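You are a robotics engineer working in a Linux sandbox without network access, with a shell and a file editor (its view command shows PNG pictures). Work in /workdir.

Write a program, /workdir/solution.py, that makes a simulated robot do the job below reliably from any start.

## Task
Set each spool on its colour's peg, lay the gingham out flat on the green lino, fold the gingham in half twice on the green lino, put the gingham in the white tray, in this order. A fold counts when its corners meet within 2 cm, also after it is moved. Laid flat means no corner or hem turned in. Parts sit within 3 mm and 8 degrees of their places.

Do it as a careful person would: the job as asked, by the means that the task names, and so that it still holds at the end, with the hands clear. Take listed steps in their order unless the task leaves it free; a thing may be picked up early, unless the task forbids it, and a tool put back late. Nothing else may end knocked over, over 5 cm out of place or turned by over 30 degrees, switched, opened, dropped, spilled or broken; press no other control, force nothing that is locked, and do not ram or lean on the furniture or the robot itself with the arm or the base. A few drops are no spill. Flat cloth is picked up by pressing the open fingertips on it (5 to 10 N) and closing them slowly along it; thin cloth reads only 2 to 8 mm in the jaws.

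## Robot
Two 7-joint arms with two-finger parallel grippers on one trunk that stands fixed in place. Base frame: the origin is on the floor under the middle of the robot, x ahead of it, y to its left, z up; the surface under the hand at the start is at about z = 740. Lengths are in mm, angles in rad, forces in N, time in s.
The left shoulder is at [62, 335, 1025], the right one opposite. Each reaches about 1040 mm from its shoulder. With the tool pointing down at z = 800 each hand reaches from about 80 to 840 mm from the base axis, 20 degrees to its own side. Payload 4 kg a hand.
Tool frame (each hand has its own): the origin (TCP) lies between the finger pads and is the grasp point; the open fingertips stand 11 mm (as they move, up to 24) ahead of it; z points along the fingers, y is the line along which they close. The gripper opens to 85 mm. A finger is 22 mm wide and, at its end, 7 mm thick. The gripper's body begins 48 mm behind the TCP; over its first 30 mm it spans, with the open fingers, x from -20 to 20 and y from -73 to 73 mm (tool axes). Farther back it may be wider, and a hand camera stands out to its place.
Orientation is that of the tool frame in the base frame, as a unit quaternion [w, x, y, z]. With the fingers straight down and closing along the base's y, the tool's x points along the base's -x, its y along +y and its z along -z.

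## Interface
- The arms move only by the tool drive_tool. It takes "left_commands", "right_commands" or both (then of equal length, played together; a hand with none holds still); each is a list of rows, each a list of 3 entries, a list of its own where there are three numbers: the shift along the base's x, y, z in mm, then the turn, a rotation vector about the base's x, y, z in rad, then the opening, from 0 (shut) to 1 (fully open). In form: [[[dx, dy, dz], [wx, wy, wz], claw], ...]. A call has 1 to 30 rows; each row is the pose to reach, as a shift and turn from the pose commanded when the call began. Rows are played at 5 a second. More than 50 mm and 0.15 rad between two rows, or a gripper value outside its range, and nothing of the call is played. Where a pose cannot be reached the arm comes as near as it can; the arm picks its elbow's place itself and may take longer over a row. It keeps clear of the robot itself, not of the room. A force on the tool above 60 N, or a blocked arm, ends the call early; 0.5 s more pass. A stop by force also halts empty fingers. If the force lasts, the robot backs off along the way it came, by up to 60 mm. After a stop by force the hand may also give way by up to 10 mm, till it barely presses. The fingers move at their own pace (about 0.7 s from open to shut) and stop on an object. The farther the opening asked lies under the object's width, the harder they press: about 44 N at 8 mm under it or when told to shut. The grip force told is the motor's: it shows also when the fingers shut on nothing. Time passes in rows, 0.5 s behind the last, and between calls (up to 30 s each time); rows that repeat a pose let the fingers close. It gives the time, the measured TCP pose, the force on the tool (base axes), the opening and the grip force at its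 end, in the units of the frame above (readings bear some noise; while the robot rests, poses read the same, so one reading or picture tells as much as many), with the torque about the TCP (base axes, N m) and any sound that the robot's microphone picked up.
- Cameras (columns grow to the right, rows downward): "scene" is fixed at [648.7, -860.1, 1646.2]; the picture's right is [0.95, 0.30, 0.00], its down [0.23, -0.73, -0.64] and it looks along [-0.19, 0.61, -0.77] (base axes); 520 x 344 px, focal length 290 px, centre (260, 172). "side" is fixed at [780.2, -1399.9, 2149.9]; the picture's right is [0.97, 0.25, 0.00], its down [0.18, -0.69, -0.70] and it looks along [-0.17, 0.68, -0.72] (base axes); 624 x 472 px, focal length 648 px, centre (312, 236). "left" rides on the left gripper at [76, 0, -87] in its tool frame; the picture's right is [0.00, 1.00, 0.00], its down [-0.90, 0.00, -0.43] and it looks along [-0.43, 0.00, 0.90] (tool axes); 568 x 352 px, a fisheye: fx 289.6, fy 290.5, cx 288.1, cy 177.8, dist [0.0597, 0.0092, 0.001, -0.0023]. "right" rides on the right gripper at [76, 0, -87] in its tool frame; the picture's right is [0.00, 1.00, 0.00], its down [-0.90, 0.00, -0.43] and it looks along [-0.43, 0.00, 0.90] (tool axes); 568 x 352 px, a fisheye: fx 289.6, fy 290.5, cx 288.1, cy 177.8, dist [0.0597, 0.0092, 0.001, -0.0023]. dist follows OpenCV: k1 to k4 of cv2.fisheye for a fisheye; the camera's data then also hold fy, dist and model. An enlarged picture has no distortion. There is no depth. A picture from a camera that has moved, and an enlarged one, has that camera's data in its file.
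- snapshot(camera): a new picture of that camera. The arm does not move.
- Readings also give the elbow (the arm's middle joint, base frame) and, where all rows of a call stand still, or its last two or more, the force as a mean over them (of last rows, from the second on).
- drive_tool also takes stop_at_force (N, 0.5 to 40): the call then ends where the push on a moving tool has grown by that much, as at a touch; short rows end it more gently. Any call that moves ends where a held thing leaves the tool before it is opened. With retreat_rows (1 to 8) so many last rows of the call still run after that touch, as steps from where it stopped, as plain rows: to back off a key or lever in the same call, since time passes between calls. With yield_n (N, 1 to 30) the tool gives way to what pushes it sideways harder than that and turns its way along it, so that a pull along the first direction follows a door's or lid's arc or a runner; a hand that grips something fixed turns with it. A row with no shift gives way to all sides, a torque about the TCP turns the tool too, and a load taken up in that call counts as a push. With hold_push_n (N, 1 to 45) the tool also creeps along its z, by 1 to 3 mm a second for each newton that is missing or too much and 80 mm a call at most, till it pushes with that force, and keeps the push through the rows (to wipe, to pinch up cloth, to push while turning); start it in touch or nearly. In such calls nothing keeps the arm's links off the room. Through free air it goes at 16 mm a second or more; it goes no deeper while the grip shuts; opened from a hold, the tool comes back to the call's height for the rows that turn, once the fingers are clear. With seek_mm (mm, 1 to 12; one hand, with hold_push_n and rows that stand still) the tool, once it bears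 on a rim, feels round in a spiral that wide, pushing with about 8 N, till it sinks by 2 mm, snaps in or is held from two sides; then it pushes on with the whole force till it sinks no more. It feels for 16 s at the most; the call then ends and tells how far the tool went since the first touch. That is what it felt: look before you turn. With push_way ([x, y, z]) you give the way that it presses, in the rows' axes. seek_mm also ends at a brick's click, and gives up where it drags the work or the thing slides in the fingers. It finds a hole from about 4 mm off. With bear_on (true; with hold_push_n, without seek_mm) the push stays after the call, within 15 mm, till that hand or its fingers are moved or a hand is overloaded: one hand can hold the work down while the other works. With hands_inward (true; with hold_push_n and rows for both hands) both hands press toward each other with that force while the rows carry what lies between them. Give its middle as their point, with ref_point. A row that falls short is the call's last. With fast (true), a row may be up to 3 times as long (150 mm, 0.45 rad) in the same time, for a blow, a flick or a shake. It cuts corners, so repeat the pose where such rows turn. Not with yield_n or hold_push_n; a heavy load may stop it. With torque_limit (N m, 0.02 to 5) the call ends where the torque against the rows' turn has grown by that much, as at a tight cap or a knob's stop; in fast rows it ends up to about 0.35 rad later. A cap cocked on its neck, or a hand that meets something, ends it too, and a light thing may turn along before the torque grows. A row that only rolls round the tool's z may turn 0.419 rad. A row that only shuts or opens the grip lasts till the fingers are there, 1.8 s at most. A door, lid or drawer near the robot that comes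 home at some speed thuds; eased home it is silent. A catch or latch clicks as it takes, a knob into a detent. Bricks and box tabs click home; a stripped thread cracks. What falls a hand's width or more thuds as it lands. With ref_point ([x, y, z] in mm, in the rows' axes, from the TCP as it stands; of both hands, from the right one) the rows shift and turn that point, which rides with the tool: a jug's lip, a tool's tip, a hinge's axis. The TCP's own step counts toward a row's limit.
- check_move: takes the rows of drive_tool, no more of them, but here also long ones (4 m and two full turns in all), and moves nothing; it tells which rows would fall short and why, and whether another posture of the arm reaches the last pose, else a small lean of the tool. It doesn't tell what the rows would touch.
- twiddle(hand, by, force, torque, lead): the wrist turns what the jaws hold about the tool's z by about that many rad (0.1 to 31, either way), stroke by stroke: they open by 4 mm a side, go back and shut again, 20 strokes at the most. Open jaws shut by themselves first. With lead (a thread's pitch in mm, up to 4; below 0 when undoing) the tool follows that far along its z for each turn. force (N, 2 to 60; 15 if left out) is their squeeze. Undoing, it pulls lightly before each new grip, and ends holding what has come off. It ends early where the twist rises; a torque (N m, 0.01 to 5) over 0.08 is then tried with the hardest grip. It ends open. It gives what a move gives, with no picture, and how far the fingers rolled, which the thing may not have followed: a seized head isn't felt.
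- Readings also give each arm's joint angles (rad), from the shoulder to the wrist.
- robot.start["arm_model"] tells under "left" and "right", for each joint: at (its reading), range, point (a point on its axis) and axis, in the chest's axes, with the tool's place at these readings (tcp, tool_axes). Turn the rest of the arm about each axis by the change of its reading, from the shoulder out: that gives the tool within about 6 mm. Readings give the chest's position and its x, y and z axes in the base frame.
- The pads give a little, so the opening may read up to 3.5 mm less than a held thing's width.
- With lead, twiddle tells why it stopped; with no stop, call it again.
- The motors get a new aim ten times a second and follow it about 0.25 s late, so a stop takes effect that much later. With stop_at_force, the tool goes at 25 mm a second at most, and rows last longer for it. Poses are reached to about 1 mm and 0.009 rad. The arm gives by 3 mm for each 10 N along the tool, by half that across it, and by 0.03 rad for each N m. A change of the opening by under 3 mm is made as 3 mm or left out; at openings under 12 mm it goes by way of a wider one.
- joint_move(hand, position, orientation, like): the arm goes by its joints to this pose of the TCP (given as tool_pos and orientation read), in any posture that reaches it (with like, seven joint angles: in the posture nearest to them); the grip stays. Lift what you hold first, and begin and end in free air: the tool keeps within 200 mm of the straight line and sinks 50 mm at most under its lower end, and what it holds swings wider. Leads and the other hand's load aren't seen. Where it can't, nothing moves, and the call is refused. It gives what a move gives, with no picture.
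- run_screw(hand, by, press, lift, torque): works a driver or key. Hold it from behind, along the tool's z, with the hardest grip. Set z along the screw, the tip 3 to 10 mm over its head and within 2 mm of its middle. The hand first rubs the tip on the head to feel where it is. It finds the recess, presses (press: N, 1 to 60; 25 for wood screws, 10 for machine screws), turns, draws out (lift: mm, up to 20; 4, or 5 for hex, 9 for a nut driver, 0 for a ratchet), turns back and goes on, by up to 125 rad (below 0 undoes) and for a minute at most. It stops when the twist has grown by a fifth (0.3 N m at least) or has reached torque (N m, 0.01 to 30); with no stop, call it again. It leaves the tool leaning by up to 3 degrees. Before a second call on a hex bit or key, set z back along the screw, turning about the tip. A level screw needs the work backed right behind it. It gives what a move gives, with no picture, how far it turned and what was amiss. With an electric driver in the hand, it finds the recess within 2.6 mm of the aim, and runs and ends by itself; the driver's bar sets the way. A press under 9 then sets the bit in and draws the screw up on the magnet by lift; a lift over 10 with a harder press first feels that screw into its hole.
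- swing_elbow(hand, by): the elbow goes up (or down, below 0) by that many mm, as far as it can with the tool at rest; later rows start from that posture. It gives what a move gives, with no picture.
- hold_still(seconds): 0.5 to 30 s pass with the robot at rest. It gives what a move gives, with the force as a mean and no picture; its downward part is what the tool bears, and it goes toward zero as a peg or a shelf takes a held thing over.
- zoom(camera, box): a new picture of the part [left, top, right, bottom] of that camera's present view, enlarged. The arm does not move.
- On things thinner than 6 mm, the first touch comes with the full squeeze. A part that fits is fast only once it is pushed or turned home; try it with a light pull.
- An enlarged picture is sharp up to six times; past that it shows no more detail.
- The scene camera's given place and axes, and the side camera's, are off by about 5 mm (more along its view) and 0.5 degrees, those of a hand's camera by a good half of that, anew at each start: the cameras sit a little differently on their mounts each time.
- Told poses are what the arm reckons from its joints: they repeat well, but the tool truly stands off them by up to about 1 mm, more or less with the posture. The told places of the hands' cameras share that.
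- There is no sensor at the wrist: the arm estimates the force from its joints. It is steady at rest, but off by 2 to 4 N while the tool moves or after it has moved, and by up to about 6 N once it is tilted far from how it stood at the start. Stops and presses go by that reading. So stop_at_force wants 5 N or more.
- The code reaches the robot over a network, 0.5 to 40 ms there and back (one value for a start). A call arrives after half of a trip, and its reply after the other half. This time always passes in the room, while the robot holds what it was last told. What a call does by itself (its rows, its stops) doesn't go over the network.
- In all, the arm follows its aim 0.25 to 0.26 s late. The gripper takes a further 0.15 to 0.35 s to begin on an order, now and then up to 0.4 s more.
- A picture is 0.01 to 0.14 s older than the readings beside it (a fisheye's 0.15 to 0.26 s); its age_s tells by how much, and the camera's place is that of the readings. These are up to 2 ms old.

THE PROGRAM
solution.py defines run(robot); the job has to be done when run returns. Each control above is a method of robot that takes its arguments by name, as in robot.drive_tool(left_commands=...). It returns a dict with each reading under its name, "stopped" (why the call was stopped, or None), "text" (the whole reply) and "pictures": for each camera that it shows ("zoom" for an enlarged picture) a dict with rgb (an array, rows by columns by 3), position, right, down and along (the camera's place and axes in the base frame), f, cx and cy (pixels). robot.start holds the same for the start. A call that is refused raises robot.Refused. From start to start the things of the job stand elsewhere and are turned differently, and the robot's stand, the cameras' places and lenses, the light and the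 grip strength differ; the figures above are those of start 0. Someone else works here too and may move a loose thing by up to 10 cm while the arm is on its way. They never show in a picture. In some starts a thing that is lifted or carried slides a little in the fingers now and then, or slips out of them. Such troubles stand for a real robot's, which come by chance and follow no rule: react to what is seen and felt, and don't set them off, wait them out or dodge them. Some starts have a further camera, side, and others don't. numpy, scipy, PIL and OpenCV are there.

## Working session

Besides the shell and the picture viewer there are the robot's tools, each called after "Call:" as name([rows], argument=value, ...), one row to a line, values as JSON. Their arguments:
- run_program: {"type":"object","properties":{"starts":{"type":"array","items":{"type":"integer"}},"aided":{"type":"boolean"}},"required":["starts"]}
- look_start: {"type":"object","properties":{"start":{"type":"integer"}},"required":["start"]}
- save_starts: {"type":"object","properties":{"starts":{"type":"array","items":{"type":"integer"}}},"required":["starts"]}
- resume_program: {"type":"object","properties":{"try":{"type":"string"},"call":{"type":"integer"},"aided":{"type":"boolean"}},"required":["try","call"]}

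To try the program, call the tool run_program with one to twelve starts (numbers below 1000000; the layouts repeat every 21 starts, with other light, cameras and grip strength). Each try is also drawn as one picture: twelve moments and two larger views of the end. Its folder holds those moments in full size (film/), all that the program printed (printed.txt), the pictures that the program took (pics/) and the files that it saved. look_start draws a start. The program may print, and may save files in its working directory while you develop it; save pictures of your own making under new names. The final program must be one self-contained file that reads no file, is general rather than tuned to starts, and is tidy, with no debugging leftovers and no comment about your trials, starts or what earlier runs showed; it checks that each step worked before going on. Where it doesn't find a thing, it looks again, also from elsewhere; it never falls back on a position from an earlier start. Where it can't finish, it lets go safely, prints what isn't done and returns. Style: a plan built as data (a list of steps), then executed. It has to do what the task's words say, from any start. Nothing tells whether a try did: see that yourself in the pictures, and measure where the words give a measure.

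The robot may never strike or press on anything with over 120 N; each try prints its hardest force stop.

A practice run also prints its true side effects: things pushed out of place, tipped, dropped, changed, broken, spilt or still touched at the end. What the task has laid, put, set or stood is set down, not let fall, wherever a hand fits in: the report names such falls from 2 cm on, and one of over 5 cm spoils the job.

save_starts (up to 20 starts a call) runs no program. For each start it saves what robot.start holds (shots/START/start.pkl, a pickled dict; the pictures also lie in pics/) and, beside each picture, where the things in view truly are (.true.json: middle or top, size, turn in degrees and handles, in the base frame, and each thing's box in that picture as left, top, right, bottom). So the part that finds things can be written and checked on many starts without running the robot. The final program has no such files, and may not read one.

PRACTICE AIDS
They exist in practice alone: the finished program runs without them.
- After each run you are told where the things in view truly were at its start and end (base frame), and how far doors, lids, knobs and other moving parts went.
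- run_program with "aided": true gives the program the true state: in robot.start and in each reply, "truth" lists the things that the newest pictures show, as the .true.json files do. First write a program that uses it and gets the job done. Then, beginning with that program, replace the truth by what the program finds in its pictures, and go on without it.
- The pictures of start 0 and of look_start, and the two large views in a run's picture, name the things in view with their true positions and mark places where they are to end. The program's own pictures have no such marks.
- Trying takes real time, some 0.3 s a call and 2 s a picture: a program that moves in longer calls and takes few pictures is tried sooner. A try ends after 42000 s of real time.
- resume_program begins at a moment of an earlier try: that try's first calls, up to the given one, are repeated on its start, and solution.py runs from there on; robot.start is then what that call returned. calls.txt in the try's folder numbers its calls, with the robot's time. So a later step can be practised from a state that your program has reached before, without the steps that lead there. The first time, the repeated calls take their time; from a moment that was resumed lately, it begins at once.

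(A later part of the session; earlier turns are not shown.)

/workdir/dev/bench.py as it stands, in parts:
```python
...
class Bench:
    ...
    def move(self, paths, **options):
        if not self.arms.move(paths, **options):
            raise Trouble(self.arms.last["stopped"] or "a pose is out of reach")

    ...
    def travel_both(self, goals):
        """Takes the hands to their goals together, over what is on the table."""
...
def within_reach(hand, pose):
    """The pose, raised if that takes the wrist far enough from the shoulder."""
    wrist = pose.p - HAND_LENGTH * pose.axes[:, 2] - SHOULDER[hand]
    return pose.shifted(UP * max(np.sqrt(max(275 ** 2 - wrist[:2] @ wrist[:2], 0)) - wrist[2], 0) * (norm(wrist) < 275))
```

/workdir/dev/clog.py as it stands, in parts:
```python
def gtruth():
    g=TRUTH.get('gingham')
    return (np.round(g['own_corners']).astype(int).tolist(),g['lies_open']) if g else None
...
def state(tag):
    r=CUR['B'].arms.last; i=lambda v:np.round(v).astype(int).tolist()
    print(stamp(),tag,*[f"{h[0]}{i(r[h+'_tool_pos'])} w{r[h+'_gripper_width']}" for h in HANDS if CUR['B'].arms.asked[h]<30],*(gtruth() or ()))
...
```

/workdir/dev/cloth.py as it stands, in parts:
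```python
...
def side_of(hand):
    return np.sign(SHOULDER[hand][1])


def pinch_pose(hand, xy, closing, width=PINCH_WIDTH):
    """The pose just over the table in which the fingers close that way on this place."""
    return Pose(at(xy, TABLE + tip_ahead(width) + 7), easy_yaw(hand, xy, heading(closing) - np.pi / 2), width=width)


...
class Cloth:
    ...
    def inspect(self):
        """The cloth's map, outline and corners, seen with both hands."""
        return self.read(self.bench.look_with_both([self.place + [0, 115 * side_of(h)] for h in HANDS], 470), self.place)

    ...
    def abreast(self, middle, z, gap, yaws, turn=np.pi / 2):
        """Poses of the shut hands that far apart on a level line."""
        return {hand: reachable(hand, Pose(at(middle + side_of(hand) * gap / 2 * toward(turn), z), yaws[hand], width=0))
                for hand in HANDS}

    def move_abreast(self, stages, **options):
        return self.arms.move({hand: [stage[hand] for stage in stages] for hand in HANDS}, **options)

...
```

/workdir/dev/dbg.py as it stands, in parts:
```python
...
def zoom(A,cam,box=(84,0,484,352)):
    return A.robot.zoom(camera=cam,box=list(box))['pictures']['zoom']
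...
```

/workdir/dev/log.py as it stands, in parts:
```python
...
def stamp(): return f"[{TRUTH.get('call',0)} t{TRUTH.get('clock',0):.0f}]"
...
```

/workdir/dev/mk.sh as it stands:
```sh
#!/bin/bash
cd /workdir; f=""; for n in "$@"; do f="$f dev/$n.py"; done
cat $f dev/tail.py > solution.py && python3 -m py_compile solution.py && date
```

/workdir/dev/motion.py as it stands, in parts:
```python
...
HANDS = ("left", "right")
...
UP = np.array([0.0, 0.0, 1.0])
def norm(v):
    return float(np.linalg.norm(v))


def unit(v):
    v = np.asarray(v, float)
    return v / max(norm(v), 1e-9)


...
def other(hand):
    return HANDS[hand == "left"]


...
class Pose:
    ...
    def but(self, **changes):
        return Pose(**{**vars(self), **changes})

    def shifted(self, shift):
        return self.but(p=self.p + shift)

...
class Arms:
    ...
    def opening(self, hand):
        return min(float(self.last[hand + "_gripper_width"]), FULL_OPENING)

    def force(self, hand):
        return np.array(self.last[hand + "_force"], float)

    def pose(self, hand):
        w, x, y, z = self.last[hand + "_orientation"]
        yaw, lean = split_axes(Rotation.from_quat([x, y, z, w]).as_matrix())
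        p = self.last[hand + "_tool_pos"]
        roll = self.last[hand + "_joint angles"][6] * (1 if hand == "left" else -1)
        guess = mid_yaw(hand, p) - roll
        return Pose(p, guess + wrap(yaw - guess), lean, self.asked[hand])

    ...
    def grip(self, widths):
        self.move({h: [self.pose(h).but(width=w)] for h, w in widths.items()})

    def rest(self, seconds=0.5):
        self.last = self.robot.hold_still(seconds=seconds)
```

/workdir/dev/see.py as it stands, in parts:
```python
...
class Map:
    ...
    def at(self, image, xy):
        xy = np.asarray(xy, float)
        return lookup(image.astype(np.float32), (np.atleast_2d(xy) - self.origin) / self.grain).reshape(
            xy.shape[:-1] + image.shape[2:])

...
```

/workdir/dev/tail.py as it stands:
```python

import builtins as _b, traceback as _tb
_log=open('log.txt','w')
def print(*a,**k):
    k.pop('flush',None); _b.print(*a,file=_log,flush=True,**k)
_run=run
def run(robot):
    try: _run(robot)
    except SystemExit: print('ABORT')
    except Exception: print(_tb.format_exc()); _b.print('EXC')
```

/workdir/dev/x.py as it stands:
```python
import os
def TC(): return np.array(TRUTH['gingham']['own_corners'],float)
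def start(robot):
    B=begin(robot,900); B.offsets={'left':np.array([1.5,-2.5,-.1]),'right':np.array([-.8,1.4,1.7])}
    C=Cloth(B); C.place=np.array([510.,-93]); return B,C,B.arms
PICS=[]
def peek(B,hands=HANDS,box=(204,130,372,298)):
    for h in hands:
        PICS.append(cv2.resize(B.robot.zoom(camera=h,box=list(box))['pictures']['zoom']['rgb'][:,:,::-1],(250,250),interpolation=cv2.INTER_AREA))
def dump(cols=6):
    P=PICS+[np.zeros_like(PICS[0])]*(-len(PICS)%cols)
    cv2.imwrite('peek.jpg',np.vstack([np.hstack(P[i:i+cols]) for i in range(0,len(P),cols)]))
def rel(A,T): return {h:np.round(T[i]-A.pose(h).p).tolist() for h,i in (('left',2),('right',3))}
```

```bash
cd /workdir; for n in 027 028; do echo == $n; cat runs/$n*/log.txt; done; python3 - <<'E'
import cv2,numpy as np
cv2.imwrite('view/m.png',np.vstack([cv2.imread(f'runs/{n}_start18/peek.jpg') for n in ('027','028')]))
E
```

```text
== 027
 press {'left': np.float64(765.1), 'right': np.float64(765.3)} [array([-0.1,  1.2,  7.4]), array([ 0.3, -0.1,  6.6])]
[4 t311] pinched l[686, 68, 785] w1.9 r[684, -252, 788] w2.2 [[339, -274, 741], [351, 71, 741], [687, 80, 761], [685, -261, 763]] 0.94
 grip [37.0, 37.3]
 rel {'left': [0.0, 12.0, -24.0], 'right': [1.0, -8.0, -26.0]}
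 rel {'left': [0.0, 12.0, -24.0], 'right': [0.0, -9.0, -26.0]}
 open {'left': [-1.0, 20.0, -20.0], 'right': [21.0, -4.0, -32.0]}
[15 t323] done 8 ([[339, -274, 741], [351, 71, 741], [696, 84, 741], [696, -258, 741]], 0.98) [357, 345, 345, 342]
 press {'left': np.float64(764.8), 'right': np.float64(765.9)} [array([ 1.1, -1.8,  7.5]), array([-0.4,  0.4,  4.4])]
[19 t333] pinched l[687, 70, 785] w3.0 r[686, -244, 787] w1.5 [[345, -275, 741], [352, 70, 741], [688, 82, 761], [708, -242, 741]] 0.95
 grip [9.7, 17.7]
 rel {'left': [1.0, 13.0, -25.0], 'right': [12.0, 10.0, -53.0]}
 rel {'left': [0.0, 12.0, -25.0], 'right': [2.0, -2.0, -40.0]}
 open {'left': [30.0, 12.0, -40.0], 'right': [12.0, -7.0, -40.0]}
[30 t344] done 16 ([[345, -275, 741], [352, 70, 741], [705, 83, 741], [687, -251, 741]], 0.98) [343, 345, 353, 334]
 press {'left': np.float64(765.0), 'right': np.float64(766.3)} [array([ 0.9, -0.9,  5.4]), array([-0.1, -0.7,  5.4])]
[34 t354] pinched l[695, 69, 785] w2.2 r[678, -237, 788] w2.2 [[361, -279, 741], [360, 68, 741], [695, 83, 761], [675, -254, 750]] 0.92
 grip [36.2, 7.1]
 rel {'left': [-0.0, 14.0, -24.0], 'right': [-2.0, -17.0, -39.0]}
 rel {'left': [-0.0, 15.0, -24.0], 'right': [-12.0, -13.0, -27.0]}
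 open {'left': [24.0, 13.0, -28.0], 'right': [-25.0, -11.0, -24.0]}
[45 t366] done 3 ([[358, -278, 741], [363, 67, 741], [702, 81, 741], [653, -251, 749]], 0.9) [296, 345, 339, 336]
213.16210412979126
== 028
 press {'left': np.float64(765.1), 'right': np.float64(765.3)} [array([-0.1,  1.2,  7.4]), array([ 0.3, -0.1,  6.6])]
[4 t311] pinched l[686, 67, 785] w3.3 r[684, -252, 787] w3.3 [[339, -273, 741], [351, 71, 741], [687, 79, 761], [685, -260, 761]] 0.94
 grip [1.1, 1.7]
 rel {'left': [0.0, 12.0, -24.0], 'right': [1.0, -8.0, -26.0]}
 rel {'left': [0.0, 12.0, -24.0], 'right': [1.0, -8.0, -26.0]}
 open {'left': [27.0, 13.0, -33.0], 'right': [-4.0, -15.0, -32.0]}
[15 t323] done 8 ([[339, -273, 741], [351, 71, 741], [702, 79, 741], [686, -260, 741]], 0.97) [347, 344, 351, 339]
 press {'left': np.float64(764.9), 'right': np.float64(765.9)} [array([1.2, 0.2, 6.3]), array([-0.4,  0.2,  4.6])]
[19 t329] pinched l[693, 65, 786] w2.2 r[678, -247, 788] w3.0 [[344, -273, 741], [355, 72, 741], [693, 78, 764], [678, -265, 749]] 0.95
 grip [11.0, 7.7]
 rel {'left': [0.0, 13.0, -22.0], 'right': [1.0, -18.0, -39.0]}
 rel {'left': [0.0, 13.0, -23.0], 'right': [1.0, -18.0, -40.0]}
 open {'left': [27.0, 16.0, -37.0], 'right': [1.0, -21.0, -40.0]}
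[30 t340] done 16 ([[344, -273, 741], [355, 72, 741], [702, 81, 744], [676, -268, 741]], 0.95) [332, 345, 347, 350]
 press {'left': np.float64(765.0), 'right': np.float64(765.6)} [array([-0.4, -2.9,  6.4]), array([ 0.3, -1. ,  5.9])]
[34 t348] pinched l[692, 68, 786] w3.0 r[668, -255, 788] w3.3 [[347, -275, 741], [356, 72, 741], [692, 78, 762], [674, -270, 741]] 0.94
 grip [8.6, 0.9]
 rel {'left': [1.0, 10.0, -24.0], 'right': [12.0, -16.0, -46.0]}
 rel {'left': [0.0, 10.0, -25.0], 'right': [2.0, -16.0, -27.0]}
 open {'left': [-11.0, 14.0, -27.0], 'right': [-10.0, -15.0, -27.0]}
[45 t360] done 3 ([[352, -278, 741], [363, 69, 741], [675, 81, 742], [671, -271, 741]], 0.88) [319, 347, 312, 352]
171.9367105960846
```

View /workdir/view/m.png

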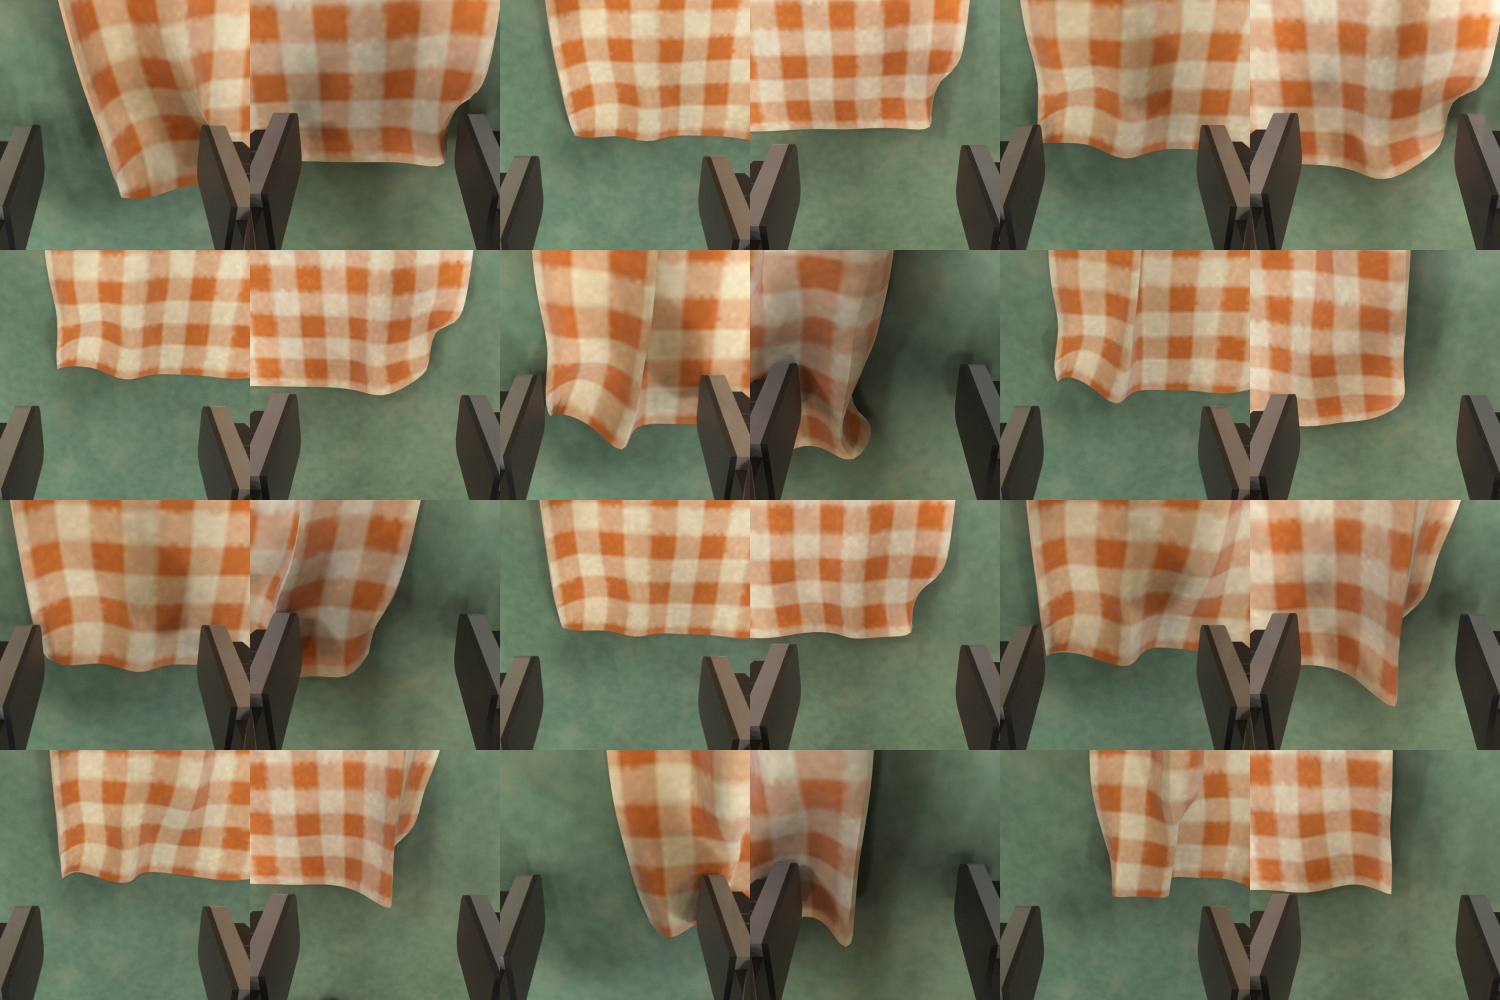

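```bash
cd /workdir && ls runs/027_start18/pics | head -20; python3 - <<'E'
import cv2,numpy as np,glob
a=[cv2.resize(cv2.imread(f'runs/019_start18/c{n}.jpg'),(500,500),interpolation=cv2.INTER_CUBIC) for n in ('173',)]
f=sorted(glob.glob('runs/027_start18/pics/*zoom.png')); print(len(f))
a+= [cv2.resize(cv2.imread(f[i]),(500,500)) for i in (1,3)]
cv2.imwrite('view/m.png',np.hstack(a))
E
```

```text
208_zoom.json
208_zoom.png
209_zoom.json
209_zoom.png
212_zoom.json
212_zoom.png
213_zoom.json
213_zoom.png
224_zoom.json
224_zoom.png
225_zoom.json
225_zoom.png
228_zoom.json
228_zoom.png
229_zoom.json
229_zoom.png
240_zoom.json
240_zoom.png
241_zoom.json
241_zoom.png
12
```

View /workdir/view/m.png

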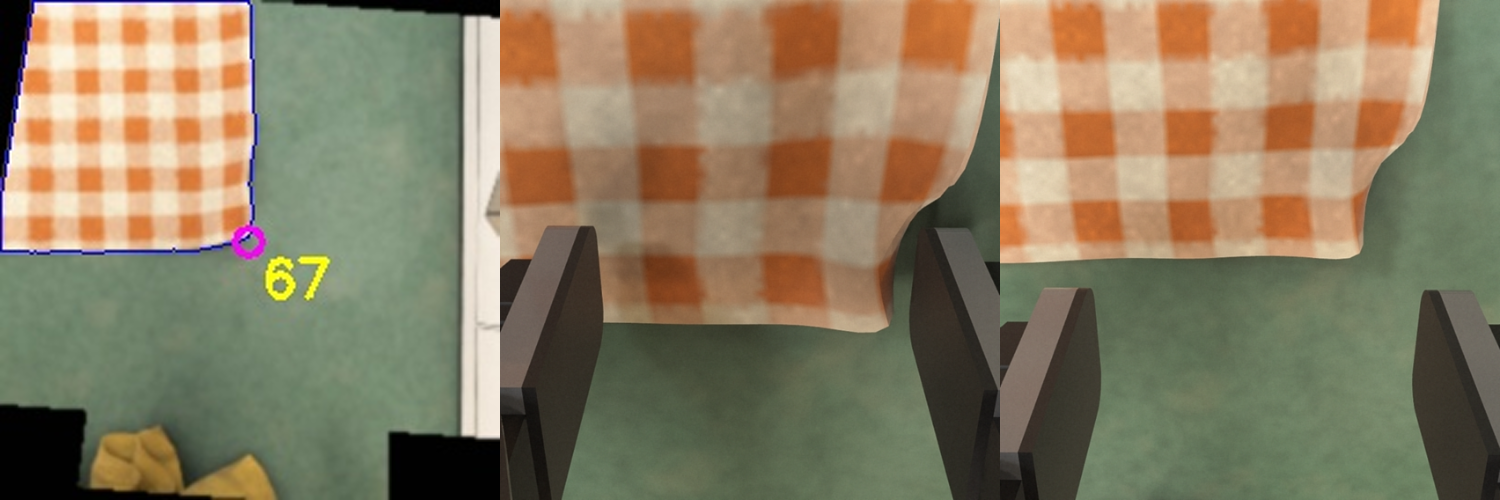

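```bash
cd /workdir
cat > dev/e19.py <<'E'
def run(robot):
    n=int(os.getcwd().split('/')[-1][:3]); t0=time.time(); B,C,A=start(robot)
    W,HEM,SD,SHUT={29:(32,11,14,3.0),30:(32,11,14,0)}[n]
    for H in (5,5,5,5):
        T=TC()[:,:2]; near=sorted(np.argsort(T[:,0])[:2],key=lambda i:-T[i,1]); I=dict(zip(HANDS,near))
        rl=lambda:{h[0]+str(I[h]):np.round(TC()[I[h]]-A.pose(h).p).tolist() for h in HANDS}
        e={h:unit(T[I[other(h)]]-T[I[h]]) for h in HANDS}; f=unit(T.mean(0)-T[near].mean(0))
        P={h:pinch_pose(h,T[I[h]]+SD*e[h]+HEM*f,f,W) for h in HANDS}
        B.travel_both(P); A.move({h:[P[h].shifted(-5*UP)]*4 for h in HANDS},hold_push_n=6)
        A.move({h:[A.pose(h).but(width=SHUT)] for h in HANDS},hold_push_n=6)
        B.move({h:[A.pose(h).shifted(25*UP)] for h in HANDS}); state('pinched'); print(' grip',[A.last[h+'_finger_force'] for h in HANDS])
        Y={h:np.pi/2+np.pi*round((A.pose(h).yaw-np.pi/2)/np.pi) for h in HANDS}; gap=328; y=-93
        mv=lambda pts,**k: C.move_abreast([{h:within_reach(h,p.but(width=SHUT)) for h,p in C.abreast([x,y],740+z,gap,Y).items()} for x,z in pts],**k)
        mv(((380,150),(360,300),(280,395),(200,395)),step=35); A.rest(1.0); print(' rel',rl(),[A.last[h+'_finger_force'] for h in HANDS],[A.opening(h) for h in HANDS]); peek(B)
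        mv(((215,375),(320,320),(600,62),(668,24+H)),step=25)
        A.grip({h:34 for h in HANDS}); A.rest(0.5); print(' open',rl()); peek(B)
        B.move({h:[A.pose(h).shifted([50,0,0]),A.pose(h).shifted([55,0,20]),A.pose(h).shifted([20,0,45])] for h in HANDS},step=18); A.rest(); peek(B,box=(204,110,372,278))
        T=TC(); print(stamp(),'done',H,gtruth(),[round(norm(T[i]-T[i-1])) for i in range(4)])
    dump(); print(time.time()-t0)
E
dev/mk.sh motion see seecloth bench spools cloth log clog x e19
```

```text
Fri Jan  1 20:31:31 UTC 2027
```

Call:
resume_program(try="019_start18", call=163, aided=true)

```text
start 18: the program ran to its end; ended at 409 s after 68 calls; force stops 0; side effects: none; picture: runs/029_start18/film.png
truly, at the start (base frame, mm): red linen spool middle [397.0, 169.0, 769.0], turned 22.0 degrees; green linen spool middle [566.0, 160.0, 761.0], turned -68.0 degrees; blue linen spool middle [245.0, 150.0, 769.0], turned 123.0 degrees; yellow linen spool middle [333.0, 157.0, 769.0], turned -90.0 degrees; black linen spool middle [502.0, 175.0, 769.0], turned 176.0 degrees; gingham middle [695.0, 200.0, 761.0], its own corners [[712.0, 169.0, 744.0], [730.0, 75.0, 754.0], [734.0, 96.0, 776.0], [627.0, 305.0, 741.0]], 24% lying open; green lino top [490.0, -135.0, 740.0], turned -90.0 degrees; fabric tray top [385.0, -453.0, 744.0], turned -99.0 degrees; thread stand middle [393.0, 245.0, 772.0], turned -90.0 degrees; thread board middle [393.0, 205.0, 744.0], turned -90.0 degrees
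truly, at the end (base frame, mm): red linen spool middle [397.0, 169.0, 769.0], turned 22.0 degrees; blue linen spool middle [245.0, 150.0, 769.0], turned 123.0 degrees; yellow linen spool middle [333.0, 157.0, 769.0], turned -90.0 degrees; black linen spool middle [502.0, 175.0, 769.0], turned 176.0 degrees; gingham middle [530.0, -106.0, 742.0], its own corners [[358.0, -298.0, 741.0], [335.0, 58.0, 741.0], [700.0, 84.0, 745.0], [714.0, -256.0, 741.0]], 99% lying open; green lino top [490.0, -135.0, 740.0], turned -90.0 degrees; fabric tray top [385.0, -453.0, 744.0], turned -99.0 degrees; binding leaflet middle [882.0, 100.0, 873.0], turned -90.0 degrees; yellow painting t-shirt middle [666.0, -460.0, 775.0], its own corners (two of the hem, then the upper outer ends) [[747.0, -465.0, 742.0], [671.0, -483.0, 741.0], [650.0, -362.0, 741.0], [727.0, -533.0, 743.0]], the middle of its top edge [574.0, -407.0, 742.0], 17% lying open; mailer leaflet middle [882.0, -370.0, 873.0], turned -90.0 degrees; thread board middle [393.0, 205.0, 744.0], turned -90.0 degrees; thread stand middle [393.0, 245.0, 772.0], turned -90.0 degrees; white tray middle [385.0, -453.0, 755.0], turned -99.0 degrees; wing nut middle [657.0, -670.0, 751.0], turned -2.0 degrees; wing nut middle [592.0, -670.0, 751.0], turned 7.0 degrees; wing nut middle [527.0, -670.0, 751.0], turned -10.0 degrees
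```

```bash
cd /workdir; for n in 029; do echo == $n; cat runs/$n*/log.txt; done; cp runs/029_start18/peek.jpg view/m.jpg
```

```text
== 029
[4 t314] pinched l[346, 59, 788] w3.3 r[332, -258, 789] w3.3 [[332, -272, 764], [345, 78, 771], [679, 83, 742], [676, -270, 741]] 0.94
 grip [1.7, 2.0]
 rel {'l1': [-1.0, 19.0, -17.0], 'r0': [-1.0, -13.0, -25.0]} [2.6, 2.0] [3.3, 3.3]
 open {'l1': [0.0, 2.0, -4.0], 'r0': [8.0, -13.0, -15.0]}
[17 t331] done 5 ([[690, -269, 752], [692, 82, 755], [334, 100, 749], [332, -249, 756]], 0.98) [359, 351, 359, 349]
[21 t339] pinched l[344, 85, 788] w3.3 r[343, -235, 790] w3.7 [[670, -275, 752], [677, 78, 754], [345, 95, 778], [343, -236, 774]] 0.91
 grip [1.0, 5.0]
 rel {'l2': [-0.0, 7.0, -10.0], 'r3': [-0.0, 1.0, -15.0]} [0.4, 4.3] [3.3, 3.7]
 open {'l2': [16.0, -2.0, -11.0], 'r3': [16.0, -7.0, -16.0]}
[34 t357] done 5 ([[338, -293, 741], [337, 61, 741], [700, 73, 746], [695, -265, 741]], 0.98) [358, 354, 363, 338]
[38 t368] pinched l[348, 47, 789] w3.0 r[349, -278, 790] w3.3 [[349, -293, 765], [347, 63, 766], [693, 66, 746], [681, -275, 741]] 0.94
 grip [5.1, 0.8]
 rel {'l1': [-1.0, 16.0, -23.0], 'r0': [-0.0, -14.0, -25.0]} [5.0, 1.1] [3.0, 3.3]
 open {'l1': [3.0, 11.0, -11.0], 'r0': [11.0, -13.0, -17.0]}
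[51 t384] done 5 ([[690, -271, 752], [695, 82, 756], [332, 95, 748], [338, -249, 751]], 0.98) [353, 353, 363, 344]
[55 t391] pinched l[343, 81, 787] w3.0 r[349, -235, 790] w3.0 [[676, -270, 752], [679, 84, 756], [344, 93, 771], [346, -249, 766]] 0.91
 grip [2.8, 0.6]
 rel {'l2': [0.0, 12.0, -16.0], 'r3': [-4.0, -12.0, -24.0]} [2.5, 1.5] [3.0, 3.3]
 open {'l2': [-14.0, 13.0, -15.0], 'r3': [-2.0, -0.0, -19.0]}
[68 t409] done 5 ([[358, -298, 741], [335, 58, 741], [700, 84, 745], [714, -256, 741]], 0.99) [358, 357, 366, 340]
341.77508568763733
```

View /workdir/view/m.jpg

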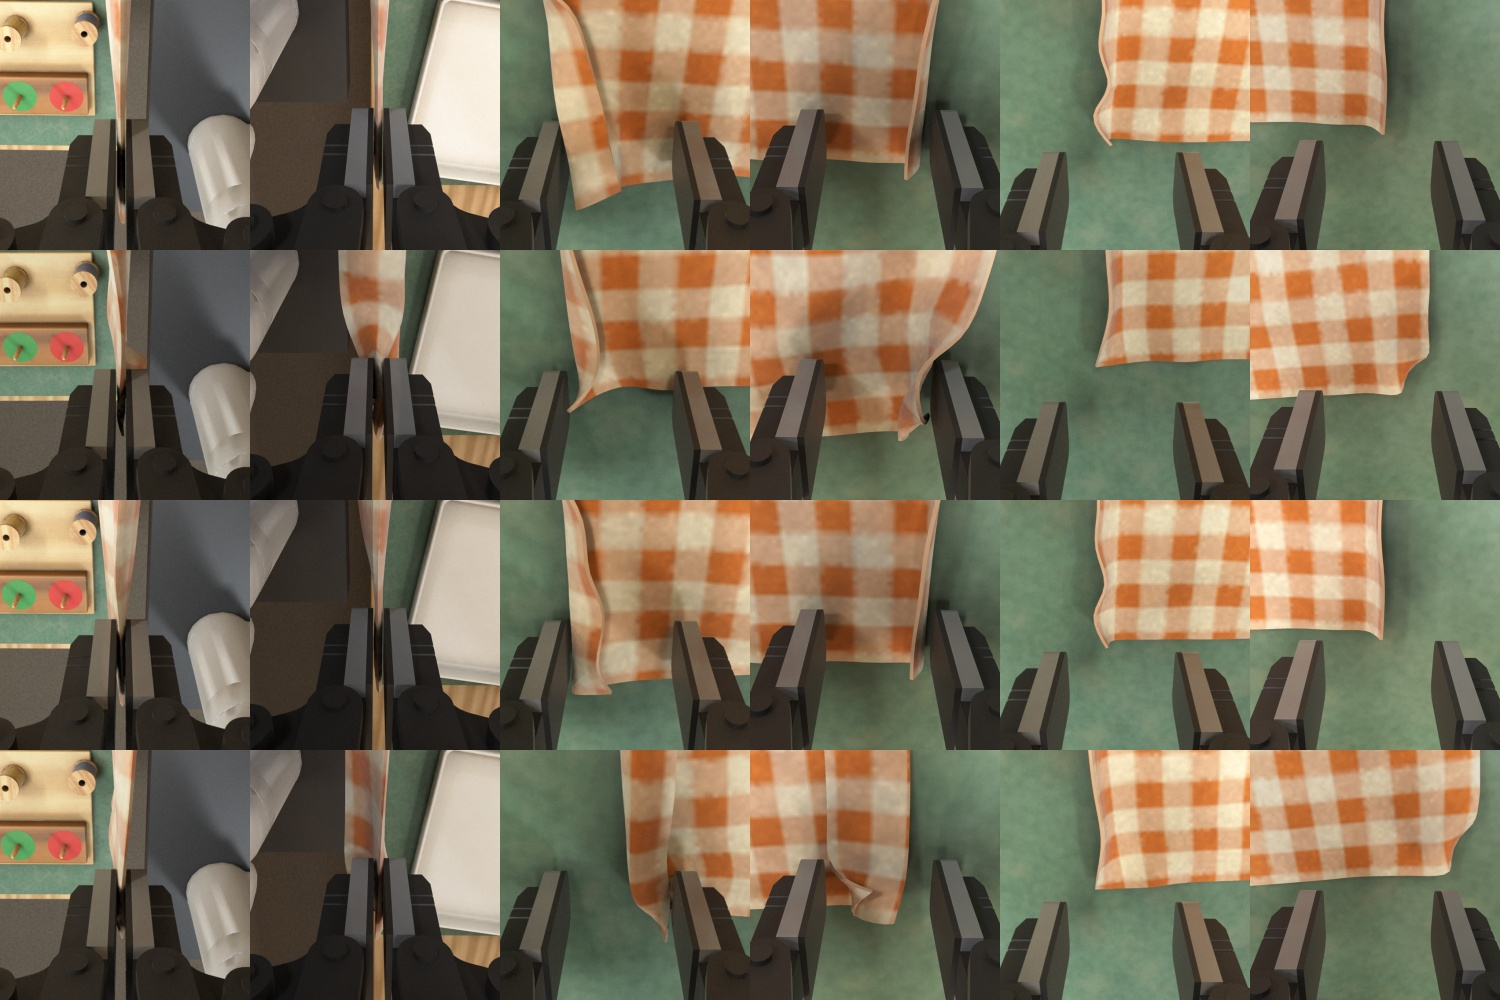

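```bash
cd /workdir
sed -i 's/{29:(32,11,14,3.0),30:(32,11,14,0)}/{30:(32,11,35,0),31:(32,11,35,3.0)}/; s/for H in (5,5,5,5)/for H in (4,4,4)/; s/gap=328/gap=356-2*SD-3/' dev/e19.py && dev/mk.sh motion see seecloth bench spools cloth log clog x e19
```

```text
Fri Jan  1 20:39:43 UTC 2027
```

Call:
resume_program(try="019_start18", call=163, aided=true)

```text
start 18: the program ran to its end; ended at 387 s after 51 calls; force stops 0; side effects: none; picture: runs/030_start18/film.png
truly, at the start (base frame, mm): red linen spool middle [397.0, 169.0, 769.0], turned 22.0 degrees; green linen spool middle [566.0, 160.0, 761.0], turned -68.0 degrees; blue linen spool middle [245.0, 150.0, 769.0], turned 123.0 degrees; yellow linen spool middle [333.0, 157.0, 769.0], turned -90.0 degrees; black linen spool middle [502.0, 175.0, 769.0], turned 176.0 degrees; gingham middle [695.0, 200.0, 761.0], its own corners [[712.0, 169.0, 744.0], [730.0, 75.0, 754.0], [734.0, 96.0, 776.0], [627.0, 305.0, 741.0]], 24% lying open; green lino top [490.0, -135.0, 740.0], turned -90.0 degrees; fabric tray top [385.0, -453.0, 744.0], turned -99.0 degrees; thread stand middle [393.0, 245.0, 772.0], turned -90.0 degrees; thread board middle [393.0, 205.0, 744.0], turned -90.0 degrees
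truly, at the end (base frame, mm): red linen spool middle [397.0, 169.0, 769.0], turned 22.0 degrees; blue linen spool middle [245.0, 150.0, 769.0], turned 123.0 degrees; yellow linen spool middle [333.0, 157.0, 769.0], turned -90.0 degrees; black linen spool middle [502.0, 175.0, 769.0], turned 176.0 degrees; gingham middle [532.0, -72.0, 742.0], its own corners [[693.0, -269.0, 752.0], [720.0, 72.0, 753.0], [365.0, 124.0, 748.0], [340.0, -219.0, 756.0]], 97% lying open; green lino top [490.0, -135.0, 740.0], turned -90.0 degrees; fabric tray top [385.0, -453.0, 744.0], turned -99.0 degrees; binding leaflet middle [882.0, 100.0, 873.0], turned -90.0 degrees; yellow painting t-shirt middle [666.0, -460.0, 775.0], its own corners (two of the hem, then the upper outer ends) [[747.0, -465.0, 742.0], [671.0, -483.0, 741.0], [650.0, -362.0, 741.0], [727.0, -533.0, 743.0]], the middle of its top edge [574.0, -407.0, 742.0], 17% lying open; mailer leaflet middle [882.0, -370.0, 873.0], turned -90.0 degrees; thread board middle [393.0, 205.0, 744.0], turned -90.0 degrees; thread stand middle [393.0, 245.0, 772.0], turned -90.0 degrees; white tray middle [385.0, -453.0, 755.0], turned -99.0 degrees; wing nut middle [657.0, -670.0, 751.0], turned -2.0 degrees; wing nut middle [592.0, -670.0, 751.0], turned 7.0 degrees
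```

Call:
resume_program(try="019_start18", call=163, aided=true)

```text
start 18: the program ran to its end; ended at 334 s after 19 calls; force stops 0; side effects: none; picture: runs/031_start18/film.png
truly, at the start (base frame, mm): red linen spool middle [397.0, 169.0, 769.0], turned 22.0 degrees; green linen spool middle [566.0, 160.0, 761.0], turned -68.0 degrees; blue linen spool middle [245.0, 150.0, 769.0], turned 123.0 degrees; yellow linen spool middle [333.0, 157.0, 769.0], turned -90.0 degrees; black linen spool middle [502.0, 175.0, 769.0], turned 176.0 degrees; gingham middle [695.0, 200.0, 761.0], its own corners [[712.0, 169.0, 744.0], [730.0, 75.0, 754.0], [734.0, 96.0, 776.0], [627.0, 305.0, 741.0]], 24% lying open; green lino top [490.0, -135.0, 740.0], turned -90.0 degrees; fabric tray top [385.0, -453.0, 744.0], turned -99.0 degrees; thread stand middle [393.0, 245.0, 772.0], turned -90.0 degrees; thread board middle [393.0, 205.0, 744.0], turned -90.0 degrees
truly, at the end (base frame, mm): red linen spool middle [397.0, 169.0, 769.0], turned 22.0 degrees; green linen spool middle [566.0, 160.0, 761.0], turned -68.0 degrees; blue linen spool middle [245.0, 150.0, 769.0], turned 123.0 degrees; yellow linen spool middle [333.0, 157.0, 769.0], turned -90.0 degrees; black linen spool middle [502.0, 175.0, 769.0], turned 176.0 degrees; gingham middle [476.0, -211.0, 751.0], its own corners [[701.0, -265.0, 748.0], [413.0, -247.0, 743.0], [504.0, -104.0, 741.0], [346.0, -212.0, 757.0]], 34% lying open; green lino top [490.0, -135.0, 740.0], turned -90.0 degrees; fabric tray top [385.0, -453.0, 744.0], turned -99.0 degrees; yellow painting t-shirt middle [666.0, -460.0, 775.0], its own corners (two of the hem, then the upper outer ends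) [[747.0, -465.0, 742.0], [671.0, -483.0, 741.0], [650.0, -362.0, 741.0], [727.0, -533.0, 743.0]], the middle of its top edge [574.0, -407.0, 742.0], 17% lying open; white tray middle [385.0, -453.0, 755.0], turned -99.0 degrees; thread board middle [393.0, 205.0, 744.0], turned -90.0 degrees; thread stand middle [393.0, 245.0, 772.0], turned -90.0 degrees; mailer leaflet middle [882.0, -370.0, 873.0], turned -90.0 degrees; binding leaflet middle [882.0, 100.0, 873.0], turned -90.0 degrees; wing nut middle [527.0, -670.0, 751.0], turned -10.0 degrees; wing nut middle [592.0, -670.0, 751.0], turned 7.0 degrees
EXC
```

```bash
cd /workdir; for n in 030 031; do echo == $n; cat runs/$n*/log.txt; done; python3 - <<'E'
import cv2,numpy as np
a=np.vstack([cv2.imread(f'runs/{n}_start18/peek.jpg')[:,500:] for n in ('030','031')])
cv2.imwrite('view/m.png',cv2.resize(np.hstack([a[:750],a[750:]]),None,fx=0.8,fy=0.8,interpolation=cv2.INTER_AREA))
E
```

```text
== 030
[4 t313] pinched l[345, 39, 789] w1.5 r[334, -236, 789] w1.9 [[323, -267, 765], [341, 62, 770], [690, 74, 742], [677, -274, 741]] 0.92
 grip [36.5, 37.0]
 rel {'l1': [-15.0, 2.0, -58.0], 'r0': [-8.0, -33.0, -24.0]} [37.0, 37.3] [1.5, 1.9]
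 open {'l1': [-43.0, -13.0, -24.0], 'r0': [13.0, -33.0, -12.0]}
[17 t330] done 4 ([[689, -269, 751], [629, 33, 745], [324, 91, 750], [331, -254, 756]], 0.96) [358, 308, 311, 345]
[21 t341] pinched l[336, 55, 788] w2.2 r[341, -219, 790] w3.0 [[672, -271, 751], [618, 33, 744], [326, 83, 768], [327, -238, 782]] 0.9
 grip [36.9, 4.0]
 rel {'l2': [-12.0, 28.0, -21.0], 'r3': [-13.0, -20.0, -8.0]} [36.3, 4.4] [2.2, 3.0]
 open {'l2': [24.0, 21.0, -11.0], 'r3': [-24.0, -25.0, -6.0]}
[34 t358] done 4 ([[343, -296, 741], [337, 49, 741], [700, 75, 748], [704, -265, 741]], 0.98) [362, 345, 364, 340]
[38 t369] pinched l[349, 16, 788] w1.9 r[353, -260, 789] w1.9 [[346, -293, 766], [344, 42, 768], [690, 71, 748], [690, -271, 741]] 0.92
 grip [36.8, 36.3]
 rel {'l1': [2.0, 25.0, -24.0], 'r0': [-7.0, -33.0, -24.0]} [37.3, 37.2] [1.9, 1.9]
 open {'l1': [-10.0, 24.0, -25.0], 'r0': [10.0, -31.0, -13.0]}
[51 t387] done 4 ([[693, -269, 752], [720, 72, 753], [365, 124, 748], [340, -219, 756]], 0.97) [357, 342, 359, 344]
273.1779205799103
== 031
[4 t314] pinched l[345, 38, 788] w2.2 r[334, -237, 788] w3.3 [[324, -268, 765], [337, 58, 741], [691, 74, 742], [678, -274, 741]] 0.94
 grip [1.3, 1.4]
[5 t316]   NOT OK {'left': (array([ 200.,   48., 1135.]), 1.57, array([0., 0.]), array([ 343.,   47., 1060.]), 1.57, [0.572, 0.234, -0.271, 1.557, 0.068, 1.356, 0.723]), 'right': (array([ 200., -234., 1135.]), 4.71, array([0., 0.]), array([ 343., -235., 1059.]), 4.71, [0.937, -0.04, 0.593, 1.852, 0.03, 1.318, 1.215])} stopped in row 10 (left hand): the held thing left the tool; the commanded pose is now the measured one ['stopped in row 10 (left hand): the held thing left the tool; the commanded pose is now the measured one']
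 rel {'l1': [5.0, -278.0, -304.0], 'r0': [-10.0, -32.0, -22.0]} [0.1, 1.0] [1.9, 3.3]
 open {'l1': [-264.0, -294.0, -25.0], 'r0': [4.0, -35.0, -14.0]}
[18 t331] done 4 ([[701, -265, 748], [413, -247, 743], [504, -104, 741], [346, -212, 757]], 0.34) [359, 289, 170, 192]
[19 t334]   NOT OK {'left': (array([ 388., -226.,  770.]), 1.77, array([0., 0.]), array([513., -86., 873.]), 1.69, [0.407, 0.923, -0.681, 1.166, 0.534, 1.148, 0.391]), 'right': (array([ 393., -229.,  770.]), 4.91, array([0., 0.]), array([ 520., -258.,  869.]), 4.78, [0.387, 0.586, 0.48, 1.738, -0.485, 0.932, 1.969])} stopped in row 11 (left hand): the arm was blocked (hand on the other arm); the commanded pose is now the measured one ['left hand out of reach, approached as far as the arm can: row 11 (row 11: the arm would meet the other arm; short by 24.0 mm and 0.017 rad)', 'right hand out of reach, approached as far as the arm can: row 11 (row 11: the arm would meet the other arm; short by 14.0 mm and 0.017 rad)']
Traceback (most recent call last):
  File "solution.py", line 1275, in run
    try: _run(robot)
         ~~~~^^^^^^^
  File "solution.py", line 1257, in run
    B.travel_both(P); A.move({h:[P[h].shifted(-5*UP)]*4 for h in HANDS},hold_push_n=6)
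    ~~~~~~~~~~~~~^^^
  File "solution.py", line 603, in travel_both
    self.move(paths)
    ~~~~~~~~~^^^^^^^
  File "solution.py", line 581, in move
    raise Trouble(self.arms.last["stopped"] or "a pose is out of reach")
<run_path>.Trouble: stopped in row 11 (left hand): the arm was blocked (hand on the other arm); the commanded pose is now the measured one
[ WARN:0@0.022] global loadsave.cpp:275 findDecoder imread_('runs/031_start18/peek.jpg'): can't open/read file: check file path/integrity
Traceback (most recent call last):
  File "<stdin>", line 2, in <module>
TypeError: 'NoneType' object is not subscriptable
```

```bash
cd /workdir
cat > dev/e20.py <<'E'
def run(robot):
    n=int(os.getcwd().split('/')[-1][:3]); t0=time.time(); B,C,A=start(robot)
    W,HEM,SD={32:(40,10,45),33:(32,10,32)}[n]
    for d in (1,-1,1):
        T=TC()[:,:2]; near=sorted(np.argsort(-d*T[:,0])[:2],key=lambda i:-T[i,1]); I=dict(zip(HANDS,near))
        rl=lambda:{h[0]+str(I[h]):np.round(TC()[I[h]]-A.pose(h).p).tolist() for h in HANDS}
        e={h:unit(T[I[other(h)]]-T[I[h]]) for h in HANDS}; f=unit(T.mean(0)-T[near].mean(0))
        P={h:pinch_pose(h,T[I[h]]+SD*e[h]+HEM*f,e[h],W) for h in HANDS}
        B.travel_both(P); A.move({h:[P[h].shifted(-5*UP)]*4 for h in HANDS},hold_push_n=6)
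        A.move({h:[A.pose(h).shifted(at(e[h]*(W/2+2),0))] for h in HANDS},step=8,hold_push_n=6)
        A.move({h:[A.pose(h).but(width=0)] for h in HANDS},hold_push_n=6)
        B.move({h:[A.pose(h).shifted(25*UP)] for h in HANDS}); state('pinched'); print(' grip',[A.last[h+'_finger_force'] for h in HANDS])
        Y={h:np.pi for h in HANDS}; gap=356-2*SD-W; y=-93
        mv=lambda pts,**k: C.move_abreast([{h:within_reach(h,p) for h,p in C.abreast([x,y],740+z,gap,Y).items()} for x,z in pts],**k)
        if d>0: mv(((640,150),(560,300),(400,395),(200,395)),step=35)
        else: mv(((380,150),(460,300),(600,395),(740,395)),step=35)
        A.rest(1.0); print(' rel',rl(),[A.force(h) for h in HANDS],gtruth()); peek(B)
        if d>0: mv(((215,375),(320,320),(620,62),(675,28)),step=25)
        else: mv(((730,375),(630,320),(385,62),(340,28)),step=25)
        print(' laid',rl()); peek(B)
        A.move({h:[A.pose(h).shifted(-3*UP)]*3 for h in HANDS},hold_push_n=4)
        A.move({h:[A.pose(h).but(width=W).shifted([0,side_of(h)*(W/2-2),0])] for h in HANDS},step=5,hold_push_n=4); print(' open',rl())
        B.move({h:[A.pose(h).shifted(45*UP)] for h in HANDS},step=25); A.rest(); peek(B,box=(184,90,392,298))
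        T=TC(); print(stamp(),'done',gtruth(),[round(norm(T[i]-T[i-1])) for i in range(4)]); dump()
    C.inspect(); print(time.time()-t0)
E
dev/mk.sh motion see seecloth bench spools cloth log clog x e20
```

```text
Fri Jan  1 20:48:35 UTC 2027
```

Call:
resume_program(try="019_start18", call=163, aided=true)

```text
start 18: the program ran to its end; ended at 397 s after 59 calls; force stops 0; side effects: none; picture: runs/032_start18/film.png
truly, at the start (base frame, mm): red linen spool middle [397.0, 169.0, 769.0], turned 22.0 degrees; green linen spool middle [566.0, 160.0, 761.0], turned -68.0 degrees; blue linen spool middle [245.0, 150.0, 769.0], turned 123.0 degrees; yellow linen spool middle [333.0, 157.0, 769.0], turned -90.0 degrees; black linen spool middle [502.0, 175.0, 769.0], turned 176.0 degrees; gingham middle [695.0, 200.0, 761.0], its own corners [[712.0, 169.0, 744.0], [730.0, 75.0, 754.0], [734.0, 96.0, 776.0], [627.0, 305.0, 741.0]], 24% lying open; green lino top [490.0, -135.0, 740.0], turned -90.0 degrees; fabric tray top [385.0, -453.0, 744.0], turned -99.0 degrees; thread stand middle [393.0, 245.0, 772.0], turned -90.0 degrees; thread board middle [393.0, 205.0, 744.0], turned -90.0 degrees
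truly, at the end (base frame, mm): red linen spool middle [397.0, 169.0, 769.0], turned 22.0 degrees; green linen spool middle [566.0, 160.0, 761.0], turned -68.0 degrees; blue linen spool middle [245.0, 150.0, 769.0], turned 123.0 degrees; yellow linen spool middle [333.0, 157.0, 769.0], turned -90.0 degrees; black linen spool middle [502.0, 175.0, 769.0], turned 176.0 degrees; gingham middle [531.0, -135.0, 742.0], its own corners [[344.0, -310.0, 741.0], [367.0, 38.0, 741.0], [723.0, 34.0, 742.0], [678.0, -287.0, 741.0]], 96% lying open; green lino top [490.0, -135.0, 740.0], turned -90.0 degrees; fabric tray top [385.0, -453.0, 744.0], turned -99.0 degrees; thread board middle [393.0, 205.0, 744.0], turned -90.0 degrees; thread stand middle [393.0, 245.0, 772.0], turned -90.0 degrees; yellow painting t-shirt middle [666.0, -460.0, 775.0], its own corners (two of the hem, then the upper outer ends) [[747.0, -465.0, 742.0], [671.0, -483.0, 741.0], [650.0, -362.0, 741.0], [727.0, -533.0, 743.0]], the middle of its top edge [574.0, -407.0, 742.0], 17% lying open; white tray middle [385.0, -453.0, 755.0], turned -99.0 degrees
```

```bash
cd /workdir; for n in 032; do echo == $n; cat runs/$n*/log.txt; done; cp runs/032_start18/peek.jpg view/m.jpg
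```

```text
== 032
[5 t318] pinched l[684, 14, 785] w3.0 r[683, -200, 788] w3.0 [[329, -275, 741], [340, 74, 741], [697, 32, 741], [693, -217, 741]] 0.9
 grip [6.8, 8.7]
 rel {'l2': [9.0, -4.0, -54.0], 'r3': [6.0, 4.0, -52.0]} [array([0.1, 1.3, 0.3]), array([ 0.6, -1.7, -0.1])] ([[189, -273, 786], [196, 68, 797], [209, 16, 1082], [206, -202, 1083]], 0.14)
 laid {'l2': [10.0, 29.0, -27.0], 'r3': [-15.0, -13.0, -26.0]}
 open {'l2': [10.0, 42.0, -23.0], 'r3': [-14.0, -32.0, -25.0]}
[18 t334] done ([[315, -277, 741], [327, 67, 741], [681, 82, 741], [662, -255, 741]], 0.97) [348, 344, 354, 338]
[23 t346] pinched l[336, 1, 788] w3.0 r[327, -210, 790] w3.0 [[314, -223, 741], [326, 27, 741], [679, 83, 741], [661, -256, 741]] 0.9
 grip [4.3, 5.8]
 rel {'l1': [19.0, -8.0, -55.0], 'r0': [8.0, -4.0, -54.0]} [array([ 2.5, -1.8,  1.1]), array([ 1.1, -0.9,  0.8])] ([[749, -210, 1081], [759, 12, 1079], [746, 69, 805], [765, -218, 803]], 0.14)
 laid {'l1': [21.0, -2.0, -28.0], 'r0': [-10.0, -30.0, -23.0]}
 open {'l1': [24.0, 12.0, -24.0], 'r0': [-10.0, -44.0, -22.0]}
[36 t362] done ([[328, -265, 742], [361, 43, 741], [678, 106, 741], [681, -235, 741]], 0.94) [354, 310, 323, 341]
[41 t374] pinched l[669, 38, 786] w3.0 r[670, -170, 786] w2.2 [[336, -270, 741], [362, 43, 741], [684, 57, 741], [681, -193, 741]] 0.86
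 grip [7.8, 8.2]
 rel {'l2': [15.0, -2.0, -53.0], 'r3': [17.0, 12.0, -56.0]} [array([ 0.1, -0.5,  0.5]), array([ 1.9, -0.6,  1.1])] ([[214, -242, 790], [196, 36, 801], [215, 18, 1082], [217, -193, 1080]], 0.15)
 laid {'l2': [13.0, 29.0, -26.0], 'r3': [-6.0, -30.0, -26.0]}
 open {'l2': [13.0, 41.0, -23.0], 'r3': [-2.0, -38.0, -24.0]}
[54 t391] done ([[338, -299, 741], [333, 51, 741], [689, 75, 742], [682, -265, 773]], 0.98) [347, 350, 357, 341]
[59 t397] see [([725, 35], 0.75, 2), ([362, 45], 0.32, 8)] 0.96
340.5702667236328
```

View /workdir/view/m.jpg

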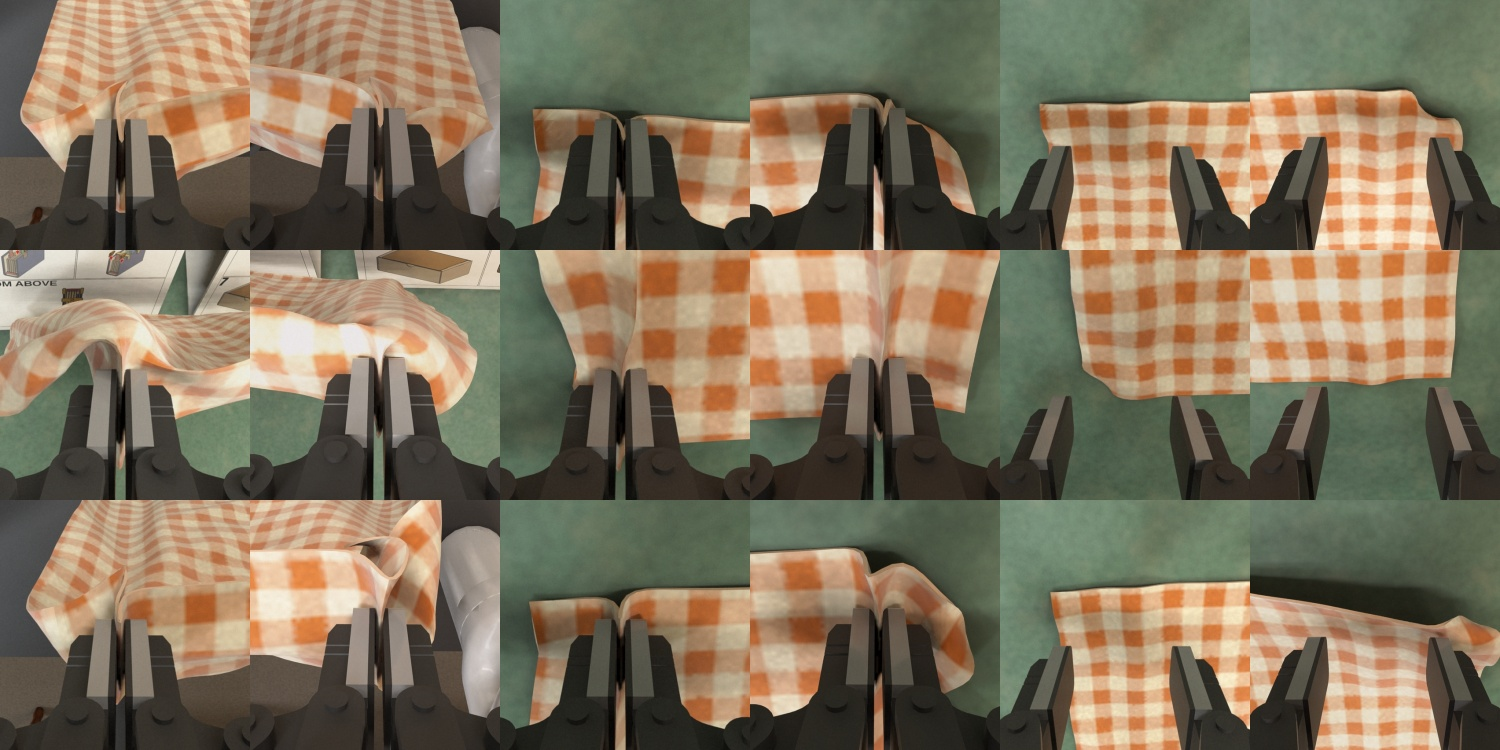

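```bash
cd /workdir; ls runs | tail -3
```

```text
030_start18
031_start18
032_start18
```

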